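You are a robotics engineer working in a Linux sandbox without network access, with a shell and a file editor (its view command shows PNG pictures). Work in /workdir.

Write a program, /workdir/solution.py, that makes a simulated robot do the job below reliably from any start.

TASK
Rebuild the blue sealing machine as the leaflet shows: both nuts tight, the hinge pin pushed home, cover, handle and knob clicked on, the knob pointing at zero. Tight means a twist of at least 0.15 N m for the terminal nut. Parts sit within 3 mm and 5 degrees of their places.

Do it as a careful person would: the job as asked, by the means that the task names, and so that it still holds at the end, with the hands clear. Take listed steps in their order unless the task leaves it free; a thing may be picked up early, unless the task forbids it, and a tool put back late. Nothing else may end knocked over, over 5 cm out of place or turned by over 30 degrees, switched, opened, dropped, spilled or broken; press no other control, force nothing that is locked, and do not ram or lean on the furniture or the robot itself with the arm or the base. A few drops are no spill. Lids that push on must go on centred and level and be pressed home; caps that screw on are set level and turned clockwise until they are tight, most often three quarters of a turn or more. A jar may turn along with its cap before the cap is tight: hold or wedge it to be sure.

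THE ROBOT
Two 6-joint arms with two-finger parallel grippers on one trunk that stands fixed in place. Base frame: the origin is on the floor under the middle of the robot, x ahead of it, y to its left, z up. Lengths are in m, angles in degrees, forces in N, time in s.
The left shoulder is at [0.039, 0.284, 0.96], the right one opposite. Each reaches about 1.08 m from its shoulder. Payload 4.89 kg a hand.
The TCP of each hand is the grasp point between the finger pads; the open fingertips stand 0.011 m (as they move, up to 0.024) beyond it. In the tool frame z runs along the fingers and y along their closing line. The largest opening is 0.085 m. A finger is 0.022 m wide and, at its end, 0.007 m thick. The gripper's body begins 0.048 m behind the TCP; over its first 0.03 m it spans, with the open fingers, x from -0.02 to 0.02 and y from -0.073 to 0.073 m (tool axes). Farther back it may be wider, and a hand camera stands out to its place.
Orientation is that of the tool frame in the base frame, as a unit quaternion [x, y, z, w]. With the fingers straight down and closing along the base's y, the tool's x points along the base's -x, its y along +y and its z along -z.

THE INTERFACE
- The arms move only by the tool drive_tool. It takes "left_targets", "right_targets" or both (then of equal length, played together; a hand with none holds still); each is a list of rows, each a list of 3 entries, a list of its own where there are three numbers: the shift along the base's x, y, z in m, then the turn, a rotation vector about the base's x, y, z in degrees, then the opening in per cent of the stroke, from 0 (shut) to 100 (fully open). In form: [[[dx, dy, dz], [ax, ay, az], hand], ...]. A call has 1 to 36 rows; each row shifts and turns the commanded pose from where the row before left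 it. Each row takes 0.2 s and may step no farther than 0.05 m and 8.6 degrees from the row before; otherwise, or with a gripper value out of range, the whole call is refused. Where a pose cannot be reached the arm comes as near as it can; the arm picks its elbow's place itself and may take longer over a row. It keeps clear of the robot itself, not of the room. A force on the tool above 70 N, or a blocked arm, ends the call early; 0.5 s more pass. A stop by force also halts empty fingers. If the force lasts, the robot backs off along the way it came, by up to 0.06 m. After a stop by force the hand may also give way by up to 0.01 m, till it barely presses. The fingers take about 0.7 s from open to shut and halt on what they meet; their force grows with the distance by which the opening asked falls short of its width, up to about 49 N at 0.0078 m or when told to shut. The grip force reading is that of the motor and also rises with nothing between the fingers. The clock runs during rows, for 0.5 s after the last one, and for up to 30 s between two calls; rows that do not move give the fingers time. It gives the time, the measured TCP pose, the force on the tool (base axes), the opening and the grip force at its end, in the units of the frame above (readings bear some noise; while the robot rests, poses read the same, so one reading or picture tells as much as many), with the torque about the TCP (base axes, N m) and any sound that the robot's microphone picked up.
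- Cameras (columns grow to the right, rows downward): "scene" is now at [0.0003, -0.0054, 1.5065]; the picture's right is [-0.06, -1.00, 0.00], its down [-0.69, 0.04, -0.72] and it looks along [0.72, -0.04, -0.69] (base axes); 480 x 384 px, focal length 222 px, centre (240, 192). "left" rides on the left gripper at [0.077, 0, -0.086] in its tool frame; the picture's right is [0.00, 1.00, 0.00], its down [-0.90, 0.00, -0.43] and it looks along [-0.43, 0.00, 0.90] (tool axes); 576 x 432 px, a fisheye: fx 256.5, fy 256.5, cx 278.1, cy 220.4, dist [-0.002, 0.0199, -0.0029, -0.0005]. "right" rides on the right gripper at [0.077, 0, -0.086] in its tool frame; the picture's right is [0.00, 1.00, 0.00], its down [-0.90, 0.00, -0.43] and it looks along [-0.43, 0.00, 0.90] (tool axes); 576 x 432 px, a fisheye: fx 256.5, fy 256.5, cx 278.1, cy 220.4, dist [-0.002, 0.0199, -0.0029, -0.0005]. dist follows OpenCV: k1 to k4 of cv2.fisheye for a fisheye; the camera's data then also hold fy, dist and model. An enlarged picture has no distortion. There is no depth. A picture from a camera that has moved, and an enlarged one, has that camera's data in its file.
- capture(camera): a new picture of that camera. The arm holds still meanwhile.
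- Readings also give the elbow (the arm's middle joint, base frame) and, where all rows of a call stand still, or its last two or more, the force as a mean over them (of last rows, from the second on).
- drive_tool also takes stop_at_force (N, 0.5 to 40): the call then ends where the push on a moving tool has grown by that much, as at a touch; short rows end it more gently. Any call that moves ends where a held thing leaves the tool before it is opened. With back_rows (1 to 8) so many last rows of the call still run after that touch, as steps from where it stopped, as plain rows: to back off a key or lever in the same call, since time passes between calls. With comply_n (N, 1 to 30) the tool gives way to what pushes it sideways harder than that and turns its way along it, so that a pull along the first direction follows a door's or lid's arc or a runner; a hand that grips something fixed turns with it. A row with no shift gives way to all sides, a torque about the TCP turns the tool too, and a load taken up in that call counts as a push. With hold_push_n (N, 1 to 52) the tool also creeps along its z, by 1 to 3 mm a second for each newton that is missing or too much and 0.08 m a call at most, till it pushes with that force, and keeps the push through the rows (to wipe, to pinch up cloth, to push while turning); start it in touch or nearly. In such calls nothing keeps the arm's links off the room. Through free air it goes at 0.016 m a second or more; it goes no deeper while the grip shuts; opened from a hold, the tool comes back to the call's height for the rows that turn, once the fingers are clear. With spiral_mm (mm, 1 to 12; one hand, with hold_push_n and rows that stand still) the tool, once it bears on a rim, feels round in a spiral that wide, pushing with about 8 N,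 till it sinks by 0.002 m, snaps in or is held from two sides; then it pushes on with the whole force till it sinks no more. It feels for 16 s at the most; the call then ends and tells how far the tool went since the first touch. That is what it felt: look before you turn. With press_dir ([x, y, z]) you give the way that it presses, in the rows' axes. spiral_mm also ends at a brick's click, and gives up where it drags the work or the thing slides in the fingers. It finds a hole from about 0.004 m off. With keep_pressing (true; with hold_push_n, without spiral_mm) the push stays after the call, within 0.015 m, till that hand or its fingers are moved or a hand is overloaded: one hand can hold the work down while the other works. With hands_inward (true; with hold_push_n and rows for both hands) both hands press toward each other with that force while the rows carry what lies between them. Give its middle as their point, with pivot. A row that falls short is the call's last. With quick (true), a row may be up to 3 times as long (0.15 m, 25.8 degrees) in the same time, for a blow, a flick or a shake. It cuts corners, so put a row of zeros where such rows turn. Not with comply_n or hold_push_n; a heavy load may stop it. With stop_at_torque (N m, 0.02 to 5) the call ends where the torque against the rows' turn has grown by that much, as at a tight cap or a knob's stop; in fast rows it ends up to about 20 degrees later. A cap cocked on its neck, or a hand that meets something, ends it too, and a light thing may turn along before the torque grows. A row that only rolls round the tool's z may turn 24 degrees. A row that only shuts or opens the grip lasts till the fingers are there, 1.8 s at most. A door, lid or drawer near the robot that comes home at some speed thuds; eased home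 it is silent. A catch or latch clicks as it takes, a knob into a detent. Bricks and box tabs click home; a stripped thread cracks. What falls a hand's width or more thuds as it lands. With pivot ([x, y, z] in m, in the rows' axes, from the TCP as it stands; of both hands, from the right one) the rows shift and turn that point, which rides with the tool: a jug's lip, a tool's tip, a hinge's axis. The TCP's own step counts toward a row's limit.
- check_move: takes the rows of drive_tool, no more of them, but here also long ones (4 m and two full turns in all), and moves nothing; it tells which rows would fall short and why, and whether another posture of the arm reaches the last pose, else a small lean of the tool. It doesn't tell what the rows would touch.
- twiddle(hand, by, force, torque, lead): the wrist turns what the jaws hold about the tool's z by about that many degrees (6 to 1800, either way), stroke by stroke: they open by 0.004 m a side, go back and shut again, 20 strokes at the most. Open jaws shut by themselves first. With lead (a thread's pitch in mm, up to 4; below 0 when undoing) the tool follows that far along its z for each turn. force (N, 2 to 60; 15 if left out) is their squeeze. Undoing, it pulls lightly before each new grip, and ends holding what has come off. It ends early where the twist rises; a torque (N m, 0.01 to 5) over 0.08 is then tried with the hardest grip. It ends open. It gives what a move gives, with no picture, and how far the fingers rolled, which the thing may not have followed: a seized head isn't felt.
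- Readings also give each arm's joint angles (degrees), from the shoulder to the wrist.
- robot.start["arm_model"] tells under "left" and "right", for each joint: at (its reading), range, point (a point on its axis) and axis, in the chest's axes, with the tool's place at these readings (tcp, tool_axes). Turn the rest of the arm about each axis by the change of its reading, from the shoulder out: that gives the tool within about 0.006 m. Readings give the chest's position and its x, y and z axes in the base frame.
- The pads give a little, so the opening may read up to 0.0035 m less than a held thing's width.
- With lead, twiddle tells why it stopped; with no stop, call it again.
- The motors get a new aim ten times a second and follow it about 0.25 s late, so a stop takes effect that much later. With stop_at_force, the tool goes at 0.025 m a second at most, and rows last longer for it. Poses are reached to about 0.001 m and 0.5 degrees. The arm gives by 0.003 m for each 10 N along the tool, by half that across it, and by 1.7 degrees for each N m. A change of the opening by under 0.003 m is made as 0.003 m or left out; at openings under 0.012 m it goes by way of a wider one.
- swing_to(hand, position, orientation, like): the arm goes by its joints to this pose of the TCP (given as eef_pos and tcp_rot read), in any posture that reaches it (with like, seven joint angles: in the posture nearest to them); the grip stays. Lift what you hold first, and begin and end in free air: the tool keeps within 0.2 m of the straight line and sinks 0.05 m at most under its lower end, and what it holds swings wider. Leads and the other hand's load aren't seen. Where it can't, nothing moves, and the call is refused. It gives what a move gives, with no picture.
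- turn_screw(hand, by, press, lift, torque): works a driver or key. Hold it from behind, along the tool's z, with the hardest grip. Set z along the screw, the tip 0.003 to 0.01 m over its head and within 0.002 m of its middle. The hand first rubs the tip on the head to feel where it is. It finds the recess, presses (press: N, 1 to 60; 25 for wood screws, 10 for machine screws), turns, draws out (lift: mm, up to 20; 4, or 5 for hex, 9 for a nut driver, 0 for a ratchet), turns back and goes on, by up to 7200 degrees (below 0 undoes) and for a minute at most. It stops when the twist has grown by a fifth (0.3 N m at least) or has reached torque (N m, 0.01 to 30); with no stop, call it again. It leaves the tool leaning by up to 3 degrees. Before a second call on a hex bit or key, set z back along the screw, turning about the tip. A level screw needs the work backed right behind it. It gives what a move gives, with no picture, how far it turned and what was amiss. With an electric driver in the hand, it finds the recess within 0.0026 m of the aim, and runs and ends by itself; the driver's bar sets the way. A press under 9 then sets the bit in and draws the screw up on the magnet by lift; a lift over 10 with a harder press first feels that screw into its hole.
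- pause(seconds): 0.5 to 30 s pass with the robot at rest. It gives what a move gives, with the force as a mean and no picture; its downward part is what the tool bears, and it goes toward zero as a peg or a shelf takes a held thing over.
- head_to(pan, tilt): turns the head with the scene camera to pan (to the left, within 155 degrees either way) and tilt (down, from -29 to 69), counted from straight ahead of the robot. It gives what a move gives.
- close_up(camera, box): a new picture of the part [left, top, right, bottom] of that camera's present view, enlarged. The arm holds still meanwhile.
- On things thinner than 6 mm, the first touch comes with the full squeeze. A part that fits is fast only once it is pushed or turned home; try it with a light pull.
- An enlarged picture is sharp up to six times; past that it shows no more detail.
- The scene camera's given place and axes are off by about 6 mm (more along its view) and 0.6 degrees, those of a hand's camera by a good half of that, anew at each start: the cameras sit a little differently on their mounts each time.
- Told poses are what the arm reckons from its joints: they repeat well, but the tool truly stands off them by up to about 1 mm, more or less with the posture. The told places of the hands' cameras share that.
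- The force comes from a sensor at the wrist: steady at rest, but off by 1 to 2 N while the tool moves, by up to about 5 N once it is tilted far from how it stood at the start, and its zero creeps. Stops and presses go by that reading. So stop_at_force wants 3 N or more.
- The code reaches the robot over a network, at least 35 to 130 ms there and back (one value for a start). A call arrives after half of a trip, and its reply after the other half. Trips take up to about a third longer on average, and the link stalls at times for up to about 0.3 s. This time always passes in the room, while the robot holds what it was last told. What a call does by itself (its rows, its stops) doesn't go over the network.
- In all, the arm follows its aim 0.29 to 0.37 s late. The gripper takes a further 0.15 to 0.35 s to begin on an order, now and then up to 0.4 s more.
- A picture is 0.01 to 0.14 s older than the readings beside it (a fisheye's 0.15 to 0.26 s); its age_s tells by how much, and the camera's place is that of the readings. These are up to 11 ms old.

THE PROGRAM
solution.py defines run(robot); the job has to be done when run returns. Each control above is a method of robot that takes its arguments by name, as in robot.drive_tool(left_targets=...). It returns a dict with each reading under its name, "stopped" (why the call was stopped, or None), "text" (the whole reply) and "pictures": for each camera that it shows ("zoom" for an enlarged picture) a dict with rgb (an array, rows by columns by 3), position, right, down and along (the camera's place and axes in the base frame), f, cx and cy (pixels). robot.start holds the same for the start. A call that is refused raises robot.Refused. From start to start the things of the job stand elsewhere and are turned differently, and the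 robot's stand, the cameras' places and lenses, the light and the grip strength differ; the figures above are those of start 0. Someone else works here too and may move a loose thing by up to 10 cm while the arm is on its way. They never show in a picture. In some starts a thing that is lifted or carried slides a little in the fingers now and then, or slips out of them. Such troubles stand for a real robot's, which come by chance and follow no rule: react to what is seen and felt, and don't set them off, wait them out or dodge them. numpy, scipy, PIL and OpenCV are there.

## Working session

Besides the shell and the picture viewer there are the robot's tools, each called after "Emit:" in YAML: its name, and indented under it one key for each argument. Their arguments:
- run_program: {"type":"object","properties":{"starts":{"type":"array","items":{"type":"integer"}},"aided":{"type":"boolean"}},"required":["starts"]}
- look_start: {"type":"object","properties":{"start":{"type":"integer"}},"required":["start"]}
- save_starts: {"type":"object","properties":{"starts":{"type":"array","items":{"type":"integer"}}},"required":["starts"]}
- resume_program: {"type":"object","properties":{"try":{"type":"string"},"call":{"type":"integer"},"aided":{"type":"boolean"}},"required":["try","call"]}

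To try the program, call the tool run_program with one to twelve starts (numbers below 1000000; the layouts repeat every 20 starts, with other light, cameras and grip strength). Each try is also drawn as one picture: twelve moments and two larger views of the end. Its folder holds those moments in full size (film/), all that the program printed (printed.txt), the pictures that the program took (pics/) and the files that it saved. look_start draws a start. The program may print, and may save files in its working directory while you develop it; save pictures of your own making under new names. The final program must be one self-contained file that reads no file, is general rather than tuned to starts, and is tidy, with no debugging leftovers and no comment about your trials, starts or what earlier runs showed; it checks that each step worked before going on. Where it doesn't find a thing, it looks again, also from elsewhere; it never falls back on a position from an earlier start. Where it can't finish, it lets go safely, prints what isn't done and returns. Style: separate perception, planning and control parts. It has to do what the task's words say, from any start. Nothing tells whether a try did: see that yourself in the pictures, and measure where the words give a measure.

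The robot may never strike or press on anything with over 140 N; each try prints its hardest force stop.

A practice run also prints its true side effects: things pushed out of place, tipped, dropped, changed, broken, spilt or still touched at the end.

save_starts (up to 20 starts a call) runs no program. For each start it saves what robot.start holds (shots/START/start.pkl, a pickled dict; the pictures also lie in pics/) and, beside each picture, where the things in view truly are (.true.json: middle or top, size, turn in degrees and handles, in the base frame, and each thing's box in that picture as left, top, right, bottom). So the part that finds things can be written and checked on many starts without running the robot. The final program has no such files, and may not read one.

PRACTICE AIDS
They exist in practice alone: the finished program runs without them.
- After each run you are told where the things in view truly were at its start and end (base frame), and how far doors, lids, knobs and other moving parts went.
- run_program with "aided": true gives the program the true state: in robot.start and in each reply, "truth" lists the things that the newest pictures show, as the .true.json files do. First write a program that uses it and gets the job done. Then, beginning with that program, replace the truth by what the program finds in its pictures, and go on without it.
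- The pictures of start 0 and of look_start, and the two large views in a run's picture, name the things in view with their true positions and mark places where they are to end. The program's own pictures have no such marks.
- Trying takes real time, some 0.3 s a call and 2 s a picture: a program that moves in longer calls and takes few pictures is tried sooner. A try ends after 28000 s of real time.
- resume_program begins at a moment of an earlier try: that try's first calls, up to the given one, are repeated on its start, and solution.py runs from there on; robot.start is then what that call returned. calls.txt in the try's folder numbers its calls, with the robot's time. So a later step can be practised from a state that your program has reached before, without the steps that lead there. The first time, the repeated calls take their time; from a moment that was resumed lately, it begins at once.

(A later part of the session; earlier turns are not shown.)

```bash
cd /workdir && cat src/d_fit.py src/e_find.py
```

```text
# ======================================================================
# Perception: pictures, and the fit of a shape's edges to them
# ======================================================================

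class View:
    """A picture with its camera's pose, and the solids that may stand in front of what is sought."""

    def __init__(self, picture, correction=None, blinds=()):
        self.rgb = np.asarray(picture["rgb"])
        axes = np.c_[picture["right"], picture["down"], picture["along"]]
        self.told = pose(picture["position"], Rotation.from_matrix(axes).as_matrix())
        self.camera = self.told if correction is None else self.told @ correction
        self.focal = float(picture["f"])
        self.centre = np.array([picture["cx"], picture["cy"]], float)
        self.lens = picture.get("dist") if picture.get("model") == "fisheye" else None
        self.size = np.array(self.rgb.shape[1::-1])
        self.blinds = list(blinds)
        self._tones = {}

    @property
    def eye(self):
        return self.camera[:3, 3]

    def behind(self, blinds):
        """The same picture with other solids standing in it."""
        view = copy.copy(self)
        view.blinds = list(blinds)
        return view

    def project(self, points):
        return project(self.camera, self.focal, self.centre, self.lens, points)

    def shows(self, pixels, margin=2):
        inside = ((pixels > margin) & (pixels < self.size - 1 - margin)).all(-1)
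        return inside if self.lens is None else inside & (((pixels - self.centre) ** 2).sum(-1) < 1.15 * self.focal ** 2)

    def pixel_size(self, point):
        return np.linalg.norm(point - self.eye) / self.focal

    def tones(self, blur):
        """Lightness and two colour channels, scaled so that shade counts less than paint."""
        if blur not in self._tones:
            light = cv2.GaussianBlur(self.rgb.astype(np.float32), (0, 0), blur) + 25
            mix = np.array([[0.33, 0.34, 0.33], [0.8, 0.0, -0.8], [-0.5, 1.0, -0.5]], np.float32)
            self._tones[blur] = cv2.transform(light, mix)
        return self._tones[blur]


def project(camera, focal, centre, lens, points):
    local = (np.asarray(points) - camera[:3, 3]) @ camera[:3, :3]
    if lens is None:
        return local[..., :2] / np.maximum(local[..., 2:], 1e-4) * focal + centre - 0.5
    radius = np.maximum(np.linalg.norm(local[..., :2], axis=-1, keepdims=True), 1e-9)
    angle = np.arctan2(radius, local[..., 2:])
    bent = angle * (1 + sum(k * angle ** (2 * n + 2) for n, k in enumerate(lens)))
    return local[..., :2] / radius * bent * focal + centre - 0.5


def sample(image, pixels):
    """The image's values at an array of pixel positions."""
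    flat = np.asarray(pixels, np.float32).reshape(-1, 2)
    width = 4096
    grid = np.resize(flat, (-(-len(flat) // width), width, 2))
    values = cv2.remap(image, grid, None, cv2.INTER_LINEAR, borderMode=cv2.BORDER_REPLICATE)
    return values.reshape((-1,) + image.shape[2:])[:len(flat)].reshape(pixels.shape[:-1] + image.shape[2:])


@dataclass
class Matches:
    """Edge points of a shape, each paired with the edge found across it in one view."""
    view: View
    points: np.ndarray
    normals: np.ndarray
    found: np.ndarray
    weights: np.ndarray
    worth: np.ndarray
    owners: np.ndarray

    def errors(self, at):
        """How far each point lies from its found edge, in pixels."""
        return ((self.view.project(apply(at, self.points)) - self.found) * self.normals).sum(1)

    def slopes(self, at):
        """The errors' change for a step of the shape in its own frame."""
        errors = self.errors(at)
        return np.stack([(self.errors(at @ nudge(step)) - errors) / 1e-5 for step in np.eye(6) * 1e-5], 1)


def seen_outline(view, solids, at, spacing=7):
    """A shape's outline in a view, with the pixels of its points and their normals there."""
    back = inverse(at)
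    edges = outline(solids, apply(back, view.eye), spacing * view.pixel_size(at[:3, 3]), placed(view.blinds, back))
    pixels = view.project(apply(at, edges.points))
    along = unit(view.project(apply(at, edges.points + 1e-4 * edges.tangents)) - pixels)
    return edges, pixels, np.c_[-along[:, 1], along[:, 0]]


def match_edges(view, solids, at, reach):
    """Look across every visible edge point, as far as reach (m), for an edge in the picture."""
    edges, pixels, normals = seen_outline(view, solids, at)
    inside = view.shows(pixels, 4)
    pixels, normals = pixels[inside], normals[inside]
    span = float(np.clip(reach / view.pixel_size(at[:3, 3]), 2.5, 40))
    offsets = np.arange(-np.ceil(span) - 2, np.ceil(span) + 3)
    along = np.c_[normals[:, 1], -normals[:, 0]]
    line = pixels[:, None] + offsets[:, None] * normals[:, None]
    if not len(line):
        return Matches(view, edges.points[:0], normals, pixels, np.zeros(0), np.zeros(0), edges.owners[:0])
    tones = view.tones(0.8 if span < 8 else 1.4)
    profile = sum(sample(tones, line + slide * along[:, None]) for slide in (-2, 0, 2)) / 3
    rise = np.linalg.norm(profile[:, 2:] - profile[:, :-2], axis=2) / 2
    before, here, after = rise[:, :-2], rise[:, 1:-1], rise[:, 2:]
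    offsets, contrast = offsets[2:-2], here / profile[:, 2:-2, 0]
    merit = np.where((here >= before) & (here > after), np.sqrt(contrast), 0) * np.exp(-(offsets / span) ** 2)
    pick = np.arange(len(line)), merit.argmax(1)
    bend = np.minimum(before[pick] - 2 * here[pick] + after[pick], -1e-9)
    across = offsets[pick[1]] + np.clip(0.5 * (before[pick] - after[pick]) / bend, -0.5, 0.5)
    clarity = np.clip((contrast[pick] - 0.008) / 0.02, 0, 1) * (merit[pick] > 0)
    worth = edges.weights[inside]
    return Matches(view, edges.points[inside], normals, pixels + across[:, None] * normals,
                   clarity * worth, worth, edges.owners[inside])


@dataclass
class Fit:
    """A fitted pose, the share of the outline that was found in place, and the pose's information matrix."""
    at: np.ndarray
    support: float
    count: float
    information: np.ndarray


def spread(shifts, turns):
    """The information matrix of a pose known to these deviations (mm, degrees) in its own frame."""
    deviations = np.r_[np.broadcast_to(shifts, 3) * MM, np.radians(np.broadcast_to(turns, 3))]
    return np.diag(1 / deviations ** 2)


def fit_shape(sights, start, belief, reaches, expected=None):
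    """Move a shape until its edges lie on those of the pictures.

    sights pairs each view with the solids that it shows, belief ties the shape to
    its expected pose, and reaches (mm) tell how far each round looks for edges.
    """
    at, expected = start, start if expected is None else expected
    information, support, count = belief, 0.0, 0.0
    for reach in np.array(reaches) * MM:
        batches = [match_edges(view, solids, at, reach) for view, solids in sights]
        for narrowing in (1.0, 0.7, 0.5, 0.4):
            information = belief.copy()
            pull = belief @ step_of(inverse(at) @ expected)
            support = count = 0.0
            for matches in batches:
                pixel = matches.view.pixel_size(at[:3, 3])
                scale = max(narrowing * reach / pixel, 1.2)
                errors, slopes = matches.errors(at), matches.slopes(at)
                weights = matches.weights * np.maximum(1 - (errors / (1.6 * scale)) ** 2, 0) ** 2
                support += weights.sum()
                count += matches.worth.sum()
                weights = weights / scale ** 2
                information += slopes.T @ (slopes * weights[:, None])
                pull -= slopes.T @ (errors * weights)
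            at = at @ nudge(np.linalg.solve(information, pull))
    return Fit(at, support / max(count, 1e-9), count, information)


def trial_steps(shifts, turns, grain, size):
    """Poses all over these ranges (mm, degrees), so close that a shape of that size (mm) moves a grain between them."""
    gaps = np.r_[[grain] * 3, [np.degrees(grain / size)] * 3]
    ranges = np.r_[shifts, turns]
    table = grid(*(np.linspace(-far, far, 2 * int(np.ceil(far / gap)) + 1) for far, gap in zip(ranges, gaps)))
    steps = np.tile(np.eye(4), (len(table), 1, 1))
    steps[:, :3, 3] = table[:, :3] * MM
    steps[:, :3, :3] = Rotation.from_rotvec(table[:, 3:], degrees=True).as_matrix()
    return steps


def scan(sights, start, steps, grain, keep):
    """Try steps from a pose, and return the few unlike poses at which the outline stands out most."""
    poses = start @ steps
    scores = np.zeros(len(poses))
    for view, solids in sights:
        width = float(np.clip(0.6 * grain * MM / view.pixel_size(start[:3, 3]), 1.0, 6.0))
        edges, pixels, normals = seen_outline(view, solids, start, 14)
        inside = view.shows(pixels, -20)
        if not inside.any():
            continue
        across = width * normals[inside]
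        pixels = view.project(edges.points[inside] @ poses[:, :3, :3].transpose(0, 2, 1) + poses[:, None, :3, 3])
        tones = view.tones(round(0.7 * width, 1))
        outer, inner = sample(tones, pixels + across), sample(tones, pixels - across)
        contrast = 2 * np.linalg.norm(outer - inner, axis=2) / (outer + inner)[..., 0]
        scores += (np.tanh(contrast / 0.15) * view.shows(pixels)) @ edges.weights[inside]
    corners, best = corners_of(sights[0][1]), []
    for at in poses[np.argsort(-scores)[:300]]:
        if all(np.abs(apply(at, corners) - apply(other, corners)).max() > 1.9 * grain * MM for other in best):
            best.append(at)
        if len(best) == keep:
            break
    return best


def locate(sights, guess, belief, shifts, turns=(0, 0, 0), grain=1.0, keep=3):
    """The best fit of a shape within these ranges (mm, degrees, in its own frame) of a guess."""
    size = np.abs(corners_of(sights[0][1])).max() / MM
    starts = scan(sights, guess, trial_steps(shifts, turns, grain, size), grain, keep)
    reaches = np.geomspace(1.5 * grain, 0.35 * grain, 4)
    fits = [fit_shape(sights, at, belief, reaches, guess) for at in starts]
    return max(fits, key=lambda fit: fit.support * np.sqrt(fit.count))


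# ======================================================================
# Perception: the search for things on the table
# ======================================================================

# Each paint against the bare table: the logarithms of lightness, of red to green and of blue to green.
PAINTS = {
    "blue": (-0.3, -0.48, 0.47), "white": (0.3, 0, 0), "cream": (0.25, 0.04, -0.09), "tan": (-0.38, 0.28, -0.35),
    "black": (-1.05, 0, 0), "red": (-0.45, 1.1, -0.15), "brass": (-0.35, 0.23, -0.95), "steel": (-0.1, 0, 0),
    "hole": (-0.8, 0, 0),
}
CHART_HEIGHT = 10 * MM
ON_TABLE = spread((15, 15, 2), (0.2, 0.2, 10))


def cells_round(centre, radius, cell):
    steps = np.arange(-round(radius / cell), round(radius / cell) + 1) * cell
    return centre + np.stack(np.meshgrid(steps, steps, [0.0], indexing="ij"), -1)[:, :, 0]


def telling(tints):
    """Tints scaled by how much they tell: light shade tells nothing, and what is brighter than the table much."""
    lightness = 2.2 * np.maximum(tints[..., :1], 0) + 1.2 * np.minimum(tints[..., :1] + 0.25, 0)
    return np.concatenate([lightness, 1.6 * tints[..., 1:]], -1).astype(np.float32)


def bare_table(tints, seen, cell):
    """The table's own tint at each cell: one hue all over, and a lightness that varies slowly."""
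    hue = np.zeros(2)
    for width in (0.25, 0.12, 0.06):
        plain = seen & (np.linalg.norm(tints[..., 1:] - hue, axis=-1) < width)
        hue = np.median(tints[plain][:, 1:], axis=0) if plain.any() else hue
    lightness, counted = tints[..., 0], plain
    for width in (0.4, 0.3, 0.5):
        total, share = (cv2.GaussianBlur((values * counted).astype(np.float32), (0, 0), 0.035 / cell)
                        for values in (lightness, 1.0))
        local = np.where(share > 1e-3, total / np.maximum(share, 1e-3), lightness)
        counted = plain & (np.abs(lightness - local) < width)
    filled = np.clip(40 * np.where(counted, lightness, local), 0, 255).round().astype(np.uint8)
    local = cv2.medianBlur(filled, 2 * int(0.035 / cell) + 1) / 40
    return np.dstack([local, np.broadcast_to(hue, local.shape + (2,))])


class Chart:
    """Pictures from one place, laid flat over the table, in tints that are nought where it is bare or hidden."""

    def __init__(self, views, centre, radius, cell=3.5 * MM):
        self.views, self.centre, self.cell, self.eye = views, centre, cell, views[0].eye
        self.cells = cells_round(centre + CHART_HEIGHT * Z, radius, cell)
        light = np.zeros(self.cells.shape, np.float32)
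        self.seen = np.zeros(light.shape[:2], bool)
        for view in views:
            pixels = view.project(self.cells)
            inside = view.shows(pixels)
            blur = max(0.3 * cell / view.pixel_size(centre), 0.5)
            light[inside] = sample(cv2.GaussianBlur(view.rgb, (0, 0), blur), pixels)[inside]
            self.seen |= inside
        self.seen &= ~self.covered(views[0].blinds)
        red, green, blue = np.log(light + 8).transpose(2, 0, 1)
        tints = np.dstack([(red + green + blue) / 3, red - green, blue - green])
        self.tints = telling(tints - bare_table(tints, self.seen, cell)) * self.seen[..., None]

    def covered(self, solids):
        """Which cells the solids hide."""
        coarse = self.cells[::2, ::2]
        hit = cast(solids, self.eye, unit(coarse.reshape(-1, 3) - self.eye))[1].reshape(coarse.shape[:2]) >= 0
        return cv2.dilate(cv2.resize(hit.astype(np.uint8), self.seen.shape), np.ones((3, 3))) > 0

    def stamp(self, solids, at, middle):
        """How a shape would look in the cells round a middle, and the cells that it and a rim of table take."""
        shape = placed([solid for solid in solids if np.median(solid.half) > self.cell / 2], at)
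        corners = corners_of(shape) - self.eye
        shadow = self.eye + corners * (middle[2] - self.eye[2]) / corners[:, 2:]
        cells = cells_round(middle, min(np.abs(shadow - middle).max(), 0.3) + 4 * self.cell, self.cell)
        _, index, faces = cast(shape, self.eye, unit(cells.reshape(-1, 3) - self.eye))
        tints = np.array([PAINTS[solid.paint] for solid in shape] + [(0, 0, 0)], np.float32)[index]
        tints[:, 0] -= np.where(index >= 0, 0.5 * (1 - np.abs(faces[:, 2])), 0)
        taken = cv2.dilate((index >= 0).reshape(cells.shape[:2]).astype(np.float32), np.ones((7, 7)))
        return telling(cv2.GaussianBlur(tints.reshape(cells.shape), (0, 0), 0.6)), taken

    def shares(self, tints, solids, at):
        """For each cell, the share of a shape's tints that is found when it is shifted from its own cell to there."""
        stamp, taken = self.stamp(solids, at, self.cells[self.cell_of(at)])
        padded = cv2.copyMakeBorder(tints, *[len(stamp) // 2] * 4, cv2.BORDER_CONSTANT)
        misfit = (cv2.matchTemplate((padded ** 2).sum(2), taken, cv2.TM_CCORR)
                  - 2 * cv2.matchTemplate(padded, stamp, cv2.TM_CCORR) + (stamp ** 2).sum())
        glare = cv2.matchTemplate(padded[..., 0], taken, cv2.TM_CCORR) - stamp[..., 0].sum()
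        return 1 - (misfit - glare ** 2 / taken.sum()) / ((stamp ** 2).sum() - stamp[..., 0].sum() ** 2 / taken.sum())

    def cell_of(self, at):
        index = np.round((at[:2, 3] - self.cells[0, 0, :2]) / self.cell).astype(int)
        return tuple(np.clip(index, 0, len(self.cells) - 1))

    def likely_places(self, tints, solids, yaws, count):
        """The poses at which a shape explains the tints best."""
        shares = np.array([self.shares(tints, solids, pose(self.centre) @ turn(Z, yaw)) for yaw in yaws])
        best, places = shares.max(0), []
        while len(places) < count and best.max() > 0.1:
            row, column = np.unravel_index(best.argmax(), best.shape)
            cell = self.cells[row, column]
            places.append(pose(cell - CHART_HEIGHT * Z) @ turn(Z, yaws[shares[:, row, column].argmax()]))
            near = apply(inverse(places[-1]), self.cells)[..., :2]
            best[(np.abs(near) < np.abs(corners_of(solids)[:, :2]).max(0) + 8 * MM).all(-1)] = -np.inf
        return places

    def seek(self, solids, period, known=(), least=1.15):
        """The pose of a shape that stands on the table among the known solids, or None.

        period is the turn after which the shape looks the same again, and least the merit that a find needs.
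        """
        tints = self.tints * ~self.covered(known)[..., None]
        size = np.abs(corners_of(solids)[:, :2]).max()
        small = size < 15 * MM
        step = 40 if small else np.degrees(2.5 * self.cell / size)
        shifts, grain = (3.5 * self.cell / MM,) * 2 + (0,), 0.6 * self.cell / MM
        best, best_merit = None, least
        for at in self.likely_places(tints, solids, [0] if small else np.arange(0, period, step), 8):
            corners = apply(at, corners_of(solids))
            sights = [(view, solids) for view in self.views if view.shows(view.project(corners)).any()]
            if not sights or best_merit > 1.4:
                continue
            fit = max((locate(sights, at @ turn(Z, yaw), ON_TABLE, shifts, (0, 0, 0.7 * step), grain)
                       for yaw in range(0, period, step if small else 180)), key=lambda fit: fit.support)
            merit = fit.support + self.shares(tints, solids, fit.at)[self.cell_of(fit.at)]
            if fit.support > 0.45 and merit > best_merit:
                best, best_merit = level(fit.at), merit
        return best

    def clutter(self, known):
        """The cells that show something dark or coloured which the known solids do not explain."""
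        strange = (np.linalg.norm(self.tints[..., 1:], axis=-1) > 0.3) | (self.tints[..., 0] < -0.8)
        strange = cv2.erode((strange & ~self.covered(known)).astype(np.uint8), np.ones((3, 3))) > 0
        return self.cells[::3, ::3][strange[::3, ::3]]


def fit_body(views, guess, solids=BODY, yaws=(0, 180)):
    """The body's pose, and so the table's height, from a rough guess."""
    sights, belief = [(view, solids) for view in views], spread((20, 20, 30), (0.2, 0.2, 5))
    rough = max((locate(sights, guess @ turn(Z, yaw), belief, (27, 27, 0), (0, 0, 6), grain=3, keep=4)
                 for yaw in yaws), key=lambda fit: fit.support)
    return locate(sights, rough.at, belief, (6, 6, 0), (0, 0, 2), grain=1.5)


def find_leaflet(views, body):
    """The leaflet's pose behind the body, as the robot sees it."""
    back = body if body[:3, 1] @ body[:3, 3] > 0 else body @ turn(Z, 180)
    sights = [(view.behind(placed(BODY, body)), LEAFLET[:1]) for view in views]
    belief = spread((100, 50, 2), (0.3, 0.2, 10))
    rough = locate(sights[:1], back @ spot(0, 110, 0), belief, (180, 60, 0), (0, 0, 18), grain=7, keep=10)
    return level(locate(sights, rough.at, belief, (60, 30, 0), (0, 0, 4), grain=4, keep=6).at)


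@dataclass
class World:
    """What is known of the things: poses in the base frame, but those of fitted parts in the body's."""
    body: np.ndarray = None
    leaflet: np.ndarray = None
    loose: dict = field(default_factory=dict)
    rests: dict = field(default_factory=dict)
    fitted: dict = field(default_factory=dict)
    clicked: set = field(default_factory=set)
    clutter: np.ndarray = field(default_factory=lambda: np.zeros((0, 3)))
    trodden: list = field(default_factory=list)

    @property
    def table(self):
        return self.body[2, 3]

    def seat(self, part):
        return self.body @ self.fitted.get(part.carrier, pose()) @ part.seat

    def assembly(self, but=None):
        """The body with the fitted parts, in its own frame. Only the body's edges count in a fit."""
        return BODY + [solid for name, at in self.fitted.items() if name != but
                       for solid in placed(PARTS[name].solids, at, 0.0)]

    def machine(self, but=None):
        return placed(self.assembly(but), self.body)

    def lying(self, but=None):
        """The loose parts and the rests."""
        parts = [placed(PARTS[name].solids, at) for name, at in self.loose.items() if name != but]
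        rests = [placed(PARTS[name].rest, at) for name, at in self.rests.items() if name != but]
        return [solid for solids in parts + rests for solid in solids]

    def on_rest(self, part):
        return bool(part.rest) and apart(self.loose[part.name], self.rests[part.name] @ spot(0, 0, part.raised))[0] < 8 * MM

    def standing(self):
        """The tall things, which hide the table behind them."""
        return self.machine() + placed(LEAFLET, self.leaflet)

    def find(self, part, chart):
        """Seek a part in a chart, on its rest or on the bare table, and note where it lies."""
        period = 360 if part.rest is PIN_REST else 360 // len(part.alike)
        raised = spot(0, 0, part.raised)
        at = chart.seek(part.rest + placed(part.solids, raised), period, self.lying(but=part.name))
        if at is not None:
            self.loose[part.name] = at @ raised
            self.trodden.append(at[:3, 3])
            if part.rest:
                self.rests[part.name] = at
        return at is not None
```

```bash
cd /workdir && cat src/f_eyes.py src/g_plan.py
```

```text
# ======================================================================
# Perception: the cameras
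# ======================================================================

class Eyes:
    """Takes pictures, and knows how the cameras truly sit on their mounts."""

    def __init__(self, rig):
        self.rig = rig
        self.lenses = {name: View(picture) for name, picture in rig.reading["pictures"].items()}
        self.corrections = {name: pose() for name in self.lenses}
        self.mounts = {hand: inverse(rig.tool(hand)) @ self.lenses[hand].told for hand in HANDS}

    def pixels(self, name, points):
        """Where points lie in a camera's present view."""
        lens = self.lenses[name]
        told = self.rig.tool(name) @ self.mounts[name] if name in HANDS else lens.told
        return project(told @ self.corrections[name], lens.focal, lens.centre, lens.lens, points)

    def view(self, name, picture):
        blinds = placed(gripper_blinds(self.rig.gap(name)), self.rig.tool(name)) if name in HANDS else []
        return View(picture, self.corrections[name], blinds)

    def wide(self, name):
        """A whole picture of a camera."""
        picture = self.rig.call("capture", camera=name)["pictures"][name]
        self.lenses[name] = View(picture)
        return self.view(name, picture)

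    def enlarged(self, name, low, high):
        """An enlarged picture of the view between two pixels, as far as the view goes."""
        size = self.lenses[name].size
        low, high = np.clip(low, 0, size), np.clip(high, 0, size)
        half = np.maximum((high - low) / 2, size[1] / 12)
        middle = np.clip((low + high) / 2, half, size - half)
        corners = [int(round(value)) for value in np.r_[middle - half, middle + half]]
        return self.view(name, self.rig.call("close_up", camera=name, box=corners)["pictures"]["zoom"])

    def close(self, name, points):
        """An enlarged picture that takes in the points."""
        pixels = self.pixels(name, points)
        return self.enlarged(name, pixels.min(0), pixels.max(0))

    def tiles(self, centre, radius):
        """Enlarged pictures from the head that cover the table round a point."""
        pixels = self.pixels("scene", [centre + apply(turn(Z, yaw), radius * X) for yaw in ALL_ROUND])
        low, high = (np.clip(corner, 0, self.lenses["scene"].size) for corner in (pixels.min(0), pixels.max(0)))
        step = (high - low) / (3, 2)
        return [self.enlarged("scene", low + step * (tile - 0.04), low + step * (tile + 1.04))
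                for tile in grid(range(3), range(2))]

    def finger_sight(self, hand):
        """A picture of a hand's own pads, and their gap."""
        gap = self.rig.gap(hand)
        return self.close(hand, apply(self.rig.tool(hand), corners_of(finger_pads(gap), 12 * MM))), gap

    def calibrate(self, hand, shots):
        """Find from pictures of the pads where the hand's camera sits. Tells whether that worked."""
        tool = self.rig.tool(hand)

        def sights(at):
            return [(view.behind(placed(finger_links(gap), at)), finger_pads(gap)) for view, gap in shots]

        rough = locate(sights(tool), tool, spread(5, 0.6), (11, 11, 11), grain=1.2, keep=5)
        fit = fit_shape(sights(rough.at), rough.at, spread(5, 0.6), (0.8, 0.4, 0.3), tool)
        if fit.support > 0.72:
            self.correct(hand, shots[-1][0], fit.at, tool)
        return fit.support > 0.72

    def correct(self, name, view, seen, known):
        """Move a camera on its mount, so that a thing which it saw at one pose lies at the known one."""
        self.corrections[name] = inverse(view.told) @ known @ inverse(seen) @ view.camera


# ======================================================================
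# Perception: close measurements with a hand's camera
# ======================================================================

TRUSTED = 0.5


def sights_of(views, solids, others=()):
    return [(view.behind(view.blinds + list(others)), solids) for view in views]


class Gauge:
    """Measures things that are roughly known already, and keeps the world up to date."""

    def __init__(self, eyes, world):
        self.eyes, self.world = eyes, world

    def views(self, hand, points=(), radius=25 * MM):
        """The whole picture of a hand that has come to rest, and an enlarged one round each point."""
        self.eyes.rig.rest()
        cube = grid(*[(-radius, radius)] * 3)
        return [self.eyes.wide(hand)] + [self.eyes.close(hand, point + cube) for point in points]

    def loose(self, views, part):
        """Measure a loose part. Tells whether it lay about where it was thought to."""
        world, lowered = self.world, spot(0, 0, -part.raised)
        at, others = world.loose[part.name], world.standing() + world.lying(but=part.name)
        rest = placed(part.rest, lowered) if world.on_rest(part) else []
        fit = locate(sights_of(views, part.solids + rest, others), at, spread((8, 8, 2), (0.2, 0.2, 6)),
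                     (10, 10, 0), (0, 0, 0 if part.round else 4), grain=1.5)
        if fit.support < TRUSTED:
            return False
        at = fit.at
        if rest:
            world.rests[part.name] = at @ lowered
            at = fit_shape(sights_of(views, part.solids + placed(rest, pose(), 0.0), others), at,
                           spread((2, 2, 0.5), (0.2, 0.2, 1)), (2, 1.2, 0.7)).at
        world.loose[part.name] = self.by_mark(views[-1], at) if part.solids is KNOB else at
        return True

    @staticmethod
    def by_mark(view, knob):
        """The knob's pose, turned to where its mark is seen."""
        turns = [turn(Z, yaw) for yaw in range(0, 360, 2)]
        marks = np.array([apply(knob @ by, grid([0], (-4, -6, -8, -9.5), [16.3]) * MM) for by in turns])
        shade = sample(view.tones(0.8), view.project(marks))[..., 0].mean(1)
        return knob @ turns[sum(np.roll(shade, k) for k in range(-4, 5)).argmin()]

    def held(self, views, part, hold, guess):
        """The pose of a part between the pads, where it may have slid or swung; None if it is not seen."""
        sights = sights_of(views, placed(part.solids, inverse(hold.anchor)))
        for slide, swing in ((3, 2), (12, 12)):
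            belief = spread((0.7 * slide, 0.3, 0.5 * slide), (0.2, swing, 2 if part.round else 0.4))
            fit = locate(sights, guess @ hold.anchor, belief, (slide, 0, slide), (0, swing, 0))
            if fit.support > TRUSTED:
                return fit.at @ inverse(hold.anchor)
        return None

    def machine(self, views, others=(), but=None):
        """Measure the body as this hand sees it. Tells whether it stood about where it was thought to."""
        sights = sights_of(views, self.world.assembly(but), others)
        for reach, twist, grain in ((4, 0, 1.0), (15, 3, 2.0)):
            belief = spread((reach, reach, 2.5), (0.15, 0.15, 0.3 + twist))
            fit = locate(sights, level(self.world.body), belief, (reach, reach, 2), (0, 0, twist), grain)
            if fit.support > TRUSTED:
                self.world.body = fit.at
                return True
        return False

    def fitted(self, views, part, expected, others=(), play=(2, 2, 5), twist=(1, 3, 1.5)):
        """The pose of a part in the machine, within some play (mm, degrees) of what is expected; or None."""
        sights = sights_of(views, part.solids, self.world.machine(but=part.name) + list(others))
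        fit = locate(sights, expected, spread(np.maximum(play, 0.3), np.maximum(twist, 0.1)), play, np.multiply(twist, (0, 1, 1)))
        return fit.at if fit.support > TRUSTED else None


# ======================================================================
# Planning: what the arms reach, how a part is held, and the ways between
# ======================================================================

PARKED = {"left": shift(0.34, 0.38, 1.10) @ FINGERS_DOWN, "right": shift(0.34, -0.38, 1.10) @ FINGERS_DOWN}
LEANS = (0, -10, 10, -20, 20, -30, 30, -40, 40)
SPARE_GAP = 16 * MM
LIFT = 40 * MM
HOVER = 10 * MM


def other(hand):
    return HANDS[1 - HANDS.index(hand)]


class Kinematics:
    """Closed-form postures of one arm, with the elbow up and the wrist as at the start."""

    def __init__(self, start, hand):
        model = start["arm_model"][hand]
        points, axes = np.array(model["point"]) + start["chest position"], np.array(model["axis"])
        to_tcp = np.array(model["tcp"]) + start["chest position"] - points[5]
        self.base, self.side = points[0], -axes[0][2]
        self.upper, self.fore = (np.linalg.norm(np.cross(points[b] - points[a], axes[1])) for a, b in ((1, 3), (3, 4)))
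        self.offset = (points[5] - self.base) @ axes[1]
        self.neck, self.hand = abs(to_tcp @ axes[5]), abs(to_tcp @ axes[6])
        self.limits = np.delete(np.array(model["range"]), 2, axis=0)

    def solve(self, tools):
        """The joint angles for tool poses (nan beyond reach), and points along the wrist and the forearm."""
        along = tools[:, :3, 2]
        wrist = tools[:, :3, 3] - self.hand * along - self.base
        radius = np.maximum(np.hypot(wrist[:, 0], wrist[:, 1]), 0.2)
        pan = np.arctan2(wrist[:, 1], wrist[:, 0]) - np.arcsin(self.offset / radius)
        ahead = np.c_[np.cos(pan), np.sin(pan), 0 * pan]
        across = np.cross(Z, ahead)
        neck = unit(np.cross(along, across))
        end = wrist - self.neck * neck
        out, up = (end * ahead).sum(1), end[:, 2]
        cosine = (out ** 2 + up ** 2 - self.upper ** 2 - self.fore ** 2) / (2 * self.upper * self.fore)
        elbow = np.arccos(np.where(np.abs(cosine) < 1, cosine, np.nan))
        lift = np.arctan2(out, up) - np.arctan2(self.fore * np.sin(elbow), self.upper + self.fore * cosine)
        pitch = lift + elbow + np.pi / 2 - np.arctan2((neck * ahead).sum(1), neck[:, 2])
        swing = np.arccos(-self.side * (along * across).sum(1))
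        roll = self.side * np.arctan2(-(tools[:, :3, 1] * neck).sum(1), -(tools[:, :3, 0] * neck).sum(1))
        middle = self.upper * (np.sin(lift)[:, None] * ahead + np.cos(lift)[:, None] * Z)
        bend = end - self.offset * across
        links = np.stack([wrist, end, bend, 0.75 * bend + 0.25 * middle, (bend + middle) / 2], 1) + self.base
        return np.degrees(np.c_[-self.side * pan, lift, elbow, pitch, swing, roll]), np.nan_to_num(links)

    def strain(self, angles):
        """How poor postures are: stretched or near a joint's end. It is infinite for those not to be taken."""
        room = np.minimum(angles - self.limits[:, 0], self.limits[:, 1] - angles).min(1)
        elbow = angles[:, 2]
        cost = (np.maximum(50 - elbow, 0) / 16) ** 2 + (np.maximum(25 - room, 0) / 15) ** 2
        return np.where((room > 5) & (elbow > 15) & (elbow < 150), cost, np.inf)


def clearance(centres, radii, solids):
    """For each set of spheres, the least gap to the solids, counted up to 5 cm."""
    gaps = np.full(centres.shape[:2], 0.05)
    for solid in solids:
        near = np.linalg.norm(centres - solid.at[:3, 3], axis=-1) < np.linalg.norm(solid.half) + radii + 0.05
        if near.any():
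            gaps[near] = np.minimum(gaps[near], solid.distance(centres[near]) - np.broadcast_to(radii, near.shape)[near])
    return gaps.min(1)


def spheres_at(tools, spheres):
    return spheres[:, :3] @ tools[:, :3, :3].transpose(0, 2, 1) + tools[:, None, :3, 3]


def frame_points(solids):
    """Spheres of no size along the edges of the box round the solids."""
    corners = corners_of(solids)
    low, high = corners.min(0), corners.max(0)
    points = grid(*(np.linspace(a, b, int((b - a) / (15 * MM)) + 2) for a, b in zip(low, high)))
    return np.c_[points, np.zeros(len(points))]


@dataclass
class Hold:
    """A hand on a part, with poses in the part's frame.

    anchor stands upright between the pads. tool is the tool's pose once the part lies against
    both pads, and pick its pose while they close, which may be tilted to gain reach.
    """
    hand: str
    width: float
    anchor: np.ndarray
    tool: np.ndarray
    pick: np.ndarray
    cost: float

    @classmethod
    def of(cls, hand, grip, yaw, place, lean, tilt=0):
        corner, dip = 5.3, np.abs(np.sin(np.radians((lean, tilt)))) * (5.7, grip.width / 2 + 10)
        anchor = spot(*place, grip.floor + corner + dip.sum()) @ turn(Z, yaw)
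        fingers = FINGERS_DOWN @ turn(Y, lean) @ shift(z=corner * MM - fingertip(grip.width * MM))
        cost = grip.cost + (lean / 20) ** 2 + abs(tilt) / 3 + np.linalg.norm(np.subtract(place, grip.spots[0])) / 30
        return cls(hand, grip.width * MM, anchor, anchor @ fingers, anchor @ turn(X, tilt) @ fingers, cost)

    def turned(self, yaw):
        by = turn(Z, yaw)
        return replace(self, anchor=by @ self.anchor, tool=by @ self.tool, pick=by @ self.pick)

    @property
    def open_gap(self):
        return min(self.width + SPARE_GAP, FULL_GAP)


@dataclass
class Transfer:
    """A part taken with a hold from its pose, and brought to a pose on the table or, with none, to its seat."""
    hold: Hold
    source: np.ndarray
    alike: np.ndarray
    stage: np.ndarray = None


class Planner:
    """Chooses holds and ways that the arms can take without meeting anything."""

    def __init__(self, start, world):
        self.world = world
        self.arms = {hand: Kinematics(start, hand) for hand in HANDS}

    def surroundings(self, hand):
        """The solids that no task brings the hand near to."""
        idle = box((-120, 120), (-120, 120), (-330, 20), "black").placed(PARKED[other(hand)])
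        return [idle] + ([] if self.world.leaflet is None else placed(LEAFLET + WALL, self.world.leaflet))

    def costs(self, hand, tools, gap, but=None, care=1.0):
        """How poor each tool pose is; infinite where it is beyond reach or the hand would meet something."""
        world, arm = self.world, self.arms[hand]
        angles, links = arm.solve(tools)
        costs = arm.strain(angles)
        good = np.flatnonzero(np.isfinite(costs))
        spheres = hand_spheres(gap)
        centres, radii, afar = spheres_at(tools[good], spheres), spheres[:, 3], self.surroundings(hand)
        free = ((clearance(centres, radii, world.machine(but)) > 0)
                & (clearance(centres, radii, world.lying(but)) > 4 * MM * care)
                & (clearance(centres, radii, afar) > 12 * MM * care)
                & (clearance(links[good], 0.06, afar) > 20 * MM * care)
                & ((centres[..., 2] - radii).min(1) > world.table))
        costs[good] = np.where(free, costs[good] + self.risk(centres, radii), np.inf)
        return costs

    def risk(self, centres, radii):
        """The cost of coming near things that are not modelled: clutter, and whatever stands in line with the leaflet."""
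        face = self.world.leaflet @ LEAFLET[0].at
        behind = np.maximum(((centres - face[:3, 3]) @ face[:3, 1] + radii).max(1), 0)
        low = centres[..., 2] - radii < self.world.table + 55 * MM
        near = np.zeros(low.shape, bool)
        if len(self.world.clutter):
            near[low] = cKDTree(self.world.clutter[:, :2]).query(centres[low][:, :2])[0] < (low * radii)[low] + 6 * MM
        return behind / (60 * MM) + 2.0 * near.any(1)

    @staticmethod
    def holds(grips, hand, tilts=(0,)):
        return [Hold.of(hand, grip, yaw, place, lean, tilt) for grip in grips for yaw in grip.yaws
                for place in grip.spots for lean in LEANS if abs(lean) <= grip.lean for tilt in tilts]

    def rate(self, part, holds, stations, care, picking=False):
        """For each hold of one hand: its least cost for the part to pass these poses, and the turn that gives it."""
        costs = np.zeros((len(holds), len(part.alike)))
        for width in {hold.width for hold in holds}:
            rows = [row for row, hold in enumerate(holds) if hold.width == width]
            tools = np.array([alike @ (holds[row].pick if picking else holds[row].tool)
                              for row in rows for alike in part.alike])
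            worst = np.zeros(len(tools))
            for at, spare in stations:
                live = np.isfinite(worst)
                gap = min(width + spare, FULL_GAP)
                worst[live] = np.maximum(worst[live], self.costs(holds[0].hand, at @ tools[live], gap, part.name, care))
            costs[rows] = worst.reshape(len(rows), -1)
        costs += [0 if alike[2, 2] > 0.999 else 0.05 * apart(pose(), alike)[1] for alike in part.alike]
        return costs.min(1), costs.argmin(1)

    def on_table(self, part, holds, at, care, picking=True):
        stations = [(moved(at, rise * Z), SPARE_GAP) for rise in (0, LIFT / 2, LIFT)]
        return self.rate(part, holds, stations, care, picking)

    def at_seat(self, part, holds, care):
        stations = [(self.poised(part, 0), SPARE_GAP / 2), (moved(self.world.seat(part), LIFT * Z), SPARE_GAP)]
        stations += [(self.poised(part, back), 0) for back in (part.depth * MM / 2, part.depth * MM + HOVER)]
        return self.rate(part, holds, stations, care)

    def way(self, part):
        return self.world.seat(part)[:3, :3] @ part.way

    def poised(self, part, back):
        """The part's pose on its way in, so far before the way's end."""
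        return moved(self.world.seat(part) @ part.poise, -back * self.way(part))

    def transfer(self, part, shunned=()):
        """The best next move for a loose part: to its seat, or to a place on the table from which that can be done."""
        source = self.world.loose[part.name]
        for care, tilts in ((1.0, (0,)), (0.7, (0,) if part.round else (0, -7, 7)), (0.25, (0, -7, 7, -13, 13))):
            options, ratings = [], {}
            for hand in HANDS:
                holds = self.holds(part.grips, hand, tilts)
                own = np.array([hold.cost + 3 * sum(hold.hand == bad.hand and np.allclose(hold.anchor, bad.anchor)
                                                    for bad in shunned) for hold in holds])
                (taking, first), (fitting, last) = self.on_table(part, holds, source, care), self.at_seat(part, holds, care)
                ratings[hand] = holds, own + taking, first, own + fitting
                best = np.argmin(own + taking + fitting)
                options.append(((own + taking + fitting)[best],
                                Transfer(holds[best], source @ part.alike[first[best]], part.alike[last[best]])))
            in_reach = any(np.isfinite(rating[1]).any() for rating in ratings.values())
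            if in_reach and min(cost for cost, _ in options) > 9 and not part.rest:
                options += self.stagings(part, source, ratings, care)
            cost, plan = min(options, key=lambda option: option[0])
            if np.isfinite(cost):
                return plan
        return None

    def stagings(self, part, source, ratings, care):
        """Moves of a part to free places on the table, each with the cost of both legs."""
        options = []
        yaws = [0] if len(part.alike) > 2 else range(0, 360 // len(part.alike), 30)
        for stage in [pose(place) @ turn(Z, yaw) for place in self.free_places(part) for yaw in yaws]:
            if clearance(spheres_at(stage[None], frame_points(part.solids)), 0.0, self.others(part))[0] < 15 * MM:
                continue
            there = {hand: self.on_table(part, ratings[hand][0], stage, care, picking=False) for hand in HANDS}
            onward = min((there[hand][0] + ratings[hand][3]).min() for hand in HANDS)
            for hand, (holds, taking, first, _) in ratings.items():
                best = np.argmin(taking + there[hand][0])
                plan = Transfer(holds[best], source @ part.alike[first[best]], part.alike[there[hand][1][best]], stage)
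                options.append((4 + taking[best] + there[hand][0][best] + onward, plan))
        return options

    def others(self, part):
        return self.world.standing() + self.world.lying(but=part.name)

    def free_places(self, part, count=4):
        """Bare places that are on the table for certain, as they lie between things that were found on it."""
        world = self.world
        rim = cv2.convexHull(np.array(world.trodden)[:, :2].astype(np.float32))
        points = cells_round(world.body[:3, 3], 0.45, 15 * MM).reshape(-1, 3)
        points = points[[cv2.pointPolygonTest(rim, (float(x), float(y)), False) > 0 for x, y, _ in points]]
        room = clearance(points[:, None] + 8 * MM * Z, 0.0, self.others(part))
        if len(world.clutter):
            room = np.minimum(room, cKDTree(world.clutter[:, :2]).query(points[:, :2])[0])
        stretch = np.max([np.linalg.norm(points - arm.base, axis=1) for arm in self.arms.values()], axis=0)
        places = []
        for point in points[np.argsort(stretch - 8 * room)]:
            if len(places) < count and all(np.linalg.norm(point - place) > 50 * MM for place in places):
                places.append(point)
        return places

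    def stroke(self, part):
        """The hold for turning a round part on its seat, and the widest clockwise turn that it can make; or None."""
        seat, step, options = self.world.seat(part), ALL_ROUND[1], []
        for hold in (hold for hand in HANDS for hold in self.holds([replace(part.grips[0], yaws=(0,))], hand)):
            tools = np.array([seat @ turn(Z, -yaw) @ hold.tool for yaw in ALL_ROUND])
            costs = np.maximum(self.costs(hold.hand, tools, hold.width + SPARE_GAP / 2, part.name),
                               self.costs(hold.hand, moved(tools, LIFT * Z), hold.open_gap, part.name))
            rolls = self.arms[hold.hand].solve(tools)[0][:, 5]
            for first, count in itertools.product(range(len(tools)), range(3, 9)):
                run = (first + np.arange(count + 1)) % len(tools)
                if np.abs(np.diff(rolls[run])).max() < 90:
                    options.append((hold.cost + costs[run].max() + 16 / count, first, count, hold))
        cost, first, count, hold = min(options, key=lambda option: option[0], default=(np.inf, 0, 0, None))
        return (hold.turned(-first * step), count * step) if cost < np.inf else None

    def hold_on_seat(self, part, grip):
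        """The best hold of a given kind on a part that is in the machine, or None."""
        seat, options = self.world.seat(part), []
        for hand in HANDS:
            holds = self.holds([grip], hand)
            tools = np.array([seat @ hold.tool for hold in holds])
            costs = np.max([self.costs(hand, moved(tools, rise * Z), holds[0].open_gap, part.name)
                            for rise in (0, LIFT)], axis=0)
            options += [(cost + hold.cost, hold) for cost, hold in zip(costs, holds) if cost < np.inf]
        return min(options, key=lambda option: option[0], default=(0, None))[1]

    def overlook(self, point, heights):
        """A hand and a pose from which its camera looks down on a point, or None."""
        choices = grid(heights, range(0, 360, 30), (0, -15, 15, 30))
        tools = np.array([pose(point + height * Z) @ turn(Z, yaw) @ FINGERS_DOWN @ turn(Y, lean) @ shift(x=-0.05)
                          for height, yaw, lean in choices])
        costs = np.array([self.costs(hand, tools, FULL_GAP, care=2.0) + (choices[:, 2] / 20) ** 2 for hand in HANDS])
        hand, tool = np.unravel_index(costs.argmin(), costs.shape)
        return (HANDS[hand], tools[tool]) if np.isfinite(costs.min()) else None

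    def raised(self, hand, at, height):
        """A pose lifted to a height, and drawn toward the shoulder as far as the arm needs."""
        arm, top = self.arms[hand], moved(at, max(height - at[2, 3], 0) * Z)
        tools = np.array([moved(top, back * unit((arm.base - at[:3, 3]) * (X + Y))) for back in np.arange(0, 0.12, 0.01)])
        return tools[np.argmax(arm.solve(tools)[0][:, 2] > 14)]

    def route(self, hand, start, goal, gap, load=(), but=None):
        """Poses from start to goal: up, across and down again, as low as there is room. load is what the tool holds."""
        world, arm, bare = self.world, self.arms[hand], hand_spheres(gap)
        spheres = np.concatenate([bare] + ([frame_points(load)] if load else []))
        solids = self.surroundings(hand) + ([] if world.body is None else world.machine(but) + world.lying(but))
        floor = 0.0 if world.body is None else world.table
        for margin, height, inward, extra in itertools.product(
                (15 * MM, 5 * MM), np.arange(0.05, 0.4, 0.025), (0, 0.1, 0.2), (0, -360, 360)):
            first, last = (self.raised(hand, at, floor + height) for at in (start, goal))
            across = swung(first, last, inward, extra)
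            if across is None:
                continue
            tools = np.array([start] + straight(start, first) + across + straight(last, goal))
            angles, links = arm.solve(tools)
            room = np.minimum(angles - arm.limits[:, 0], arm.limits[:, 1] - angles)[1:]
            if not (room.min() > 1 and angles[1:, 2].min() > 6 and np.abs(np.diff(angles[1:], axis=0)).max() < 40):
                continue
            centres = spheres_at(np.array([first] + across), spheres)
            if (min(clearance(centres, spheres[:, 3], solids).min(), clearance(links, 0.06, solids).min()) < margin
                    or (centres[..., 2] - spheres[:, 3]).min() < floor + 2 * margin):
                continue
            gaps = clearance(spheres_at(tools, bare), bare[:, 3], solids)
            if gaps.min() > min(gaps[0], gaps[-1], 5 * MM) - MM:
                return straight(start, first, 30 * MM) + [first] + across[2::3] + [last] + straight(last, goal, 30 * MM)
        return None


def straight(start, goal, stride=12 * MM):
    """The poses along a straight move, without its start."""
    distance, angle = apart(start, goal)
    count = int(max(distance / stride, angle / 8)) + 1
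    return [between(start, goal, (k + 1) / count) for k in range(count)]


def swung(start, goal, inward, extra):
    """Fine poses from start to goal, bowed toward the robot by inward, with extra degrees of turn; None if too long."""
    tilts, yaws = [], []
    for at in (start, goal):
        axis = np.cross(-Z, at[:3, 2])
        tilts.append(unit(axis) * np.arctan2(np.linalg.norm(axis), -at[2, 2]))
        yaws.append(heading(nudge(np.r_[0, 0, 0, -tilts[-1]]) @ at @ FINGERS_DOWN))
    spin, line = wrap(yaws[1] - yaws[0]) + extra, goal[:3, 3] - start[:3, 3]
    if abs(spin) > 360:
        return None
    bow = -inward * unit((start[:3, 3] + line / 2) * (X + Y))
    turning = abs(spin) + np.degrees(np.linalg.norm(tilts[1] - tilts[0]))
    count = 3 * (int(max((np.linalg.norm(line) + 4 * inward) / (40 * MM), turning / 8)) + 1)
    return [nudge(np.r_[start[:3, 3] + share * line + 4 * share * (1 - share) * bow, tilts[0] + share * (tilts[1] - tilts[0])])
            @ turn(Z, yaws[0] + share * spin) @ FINGERS_DOWN for share in np.arange(1, count + 1) / count]
```

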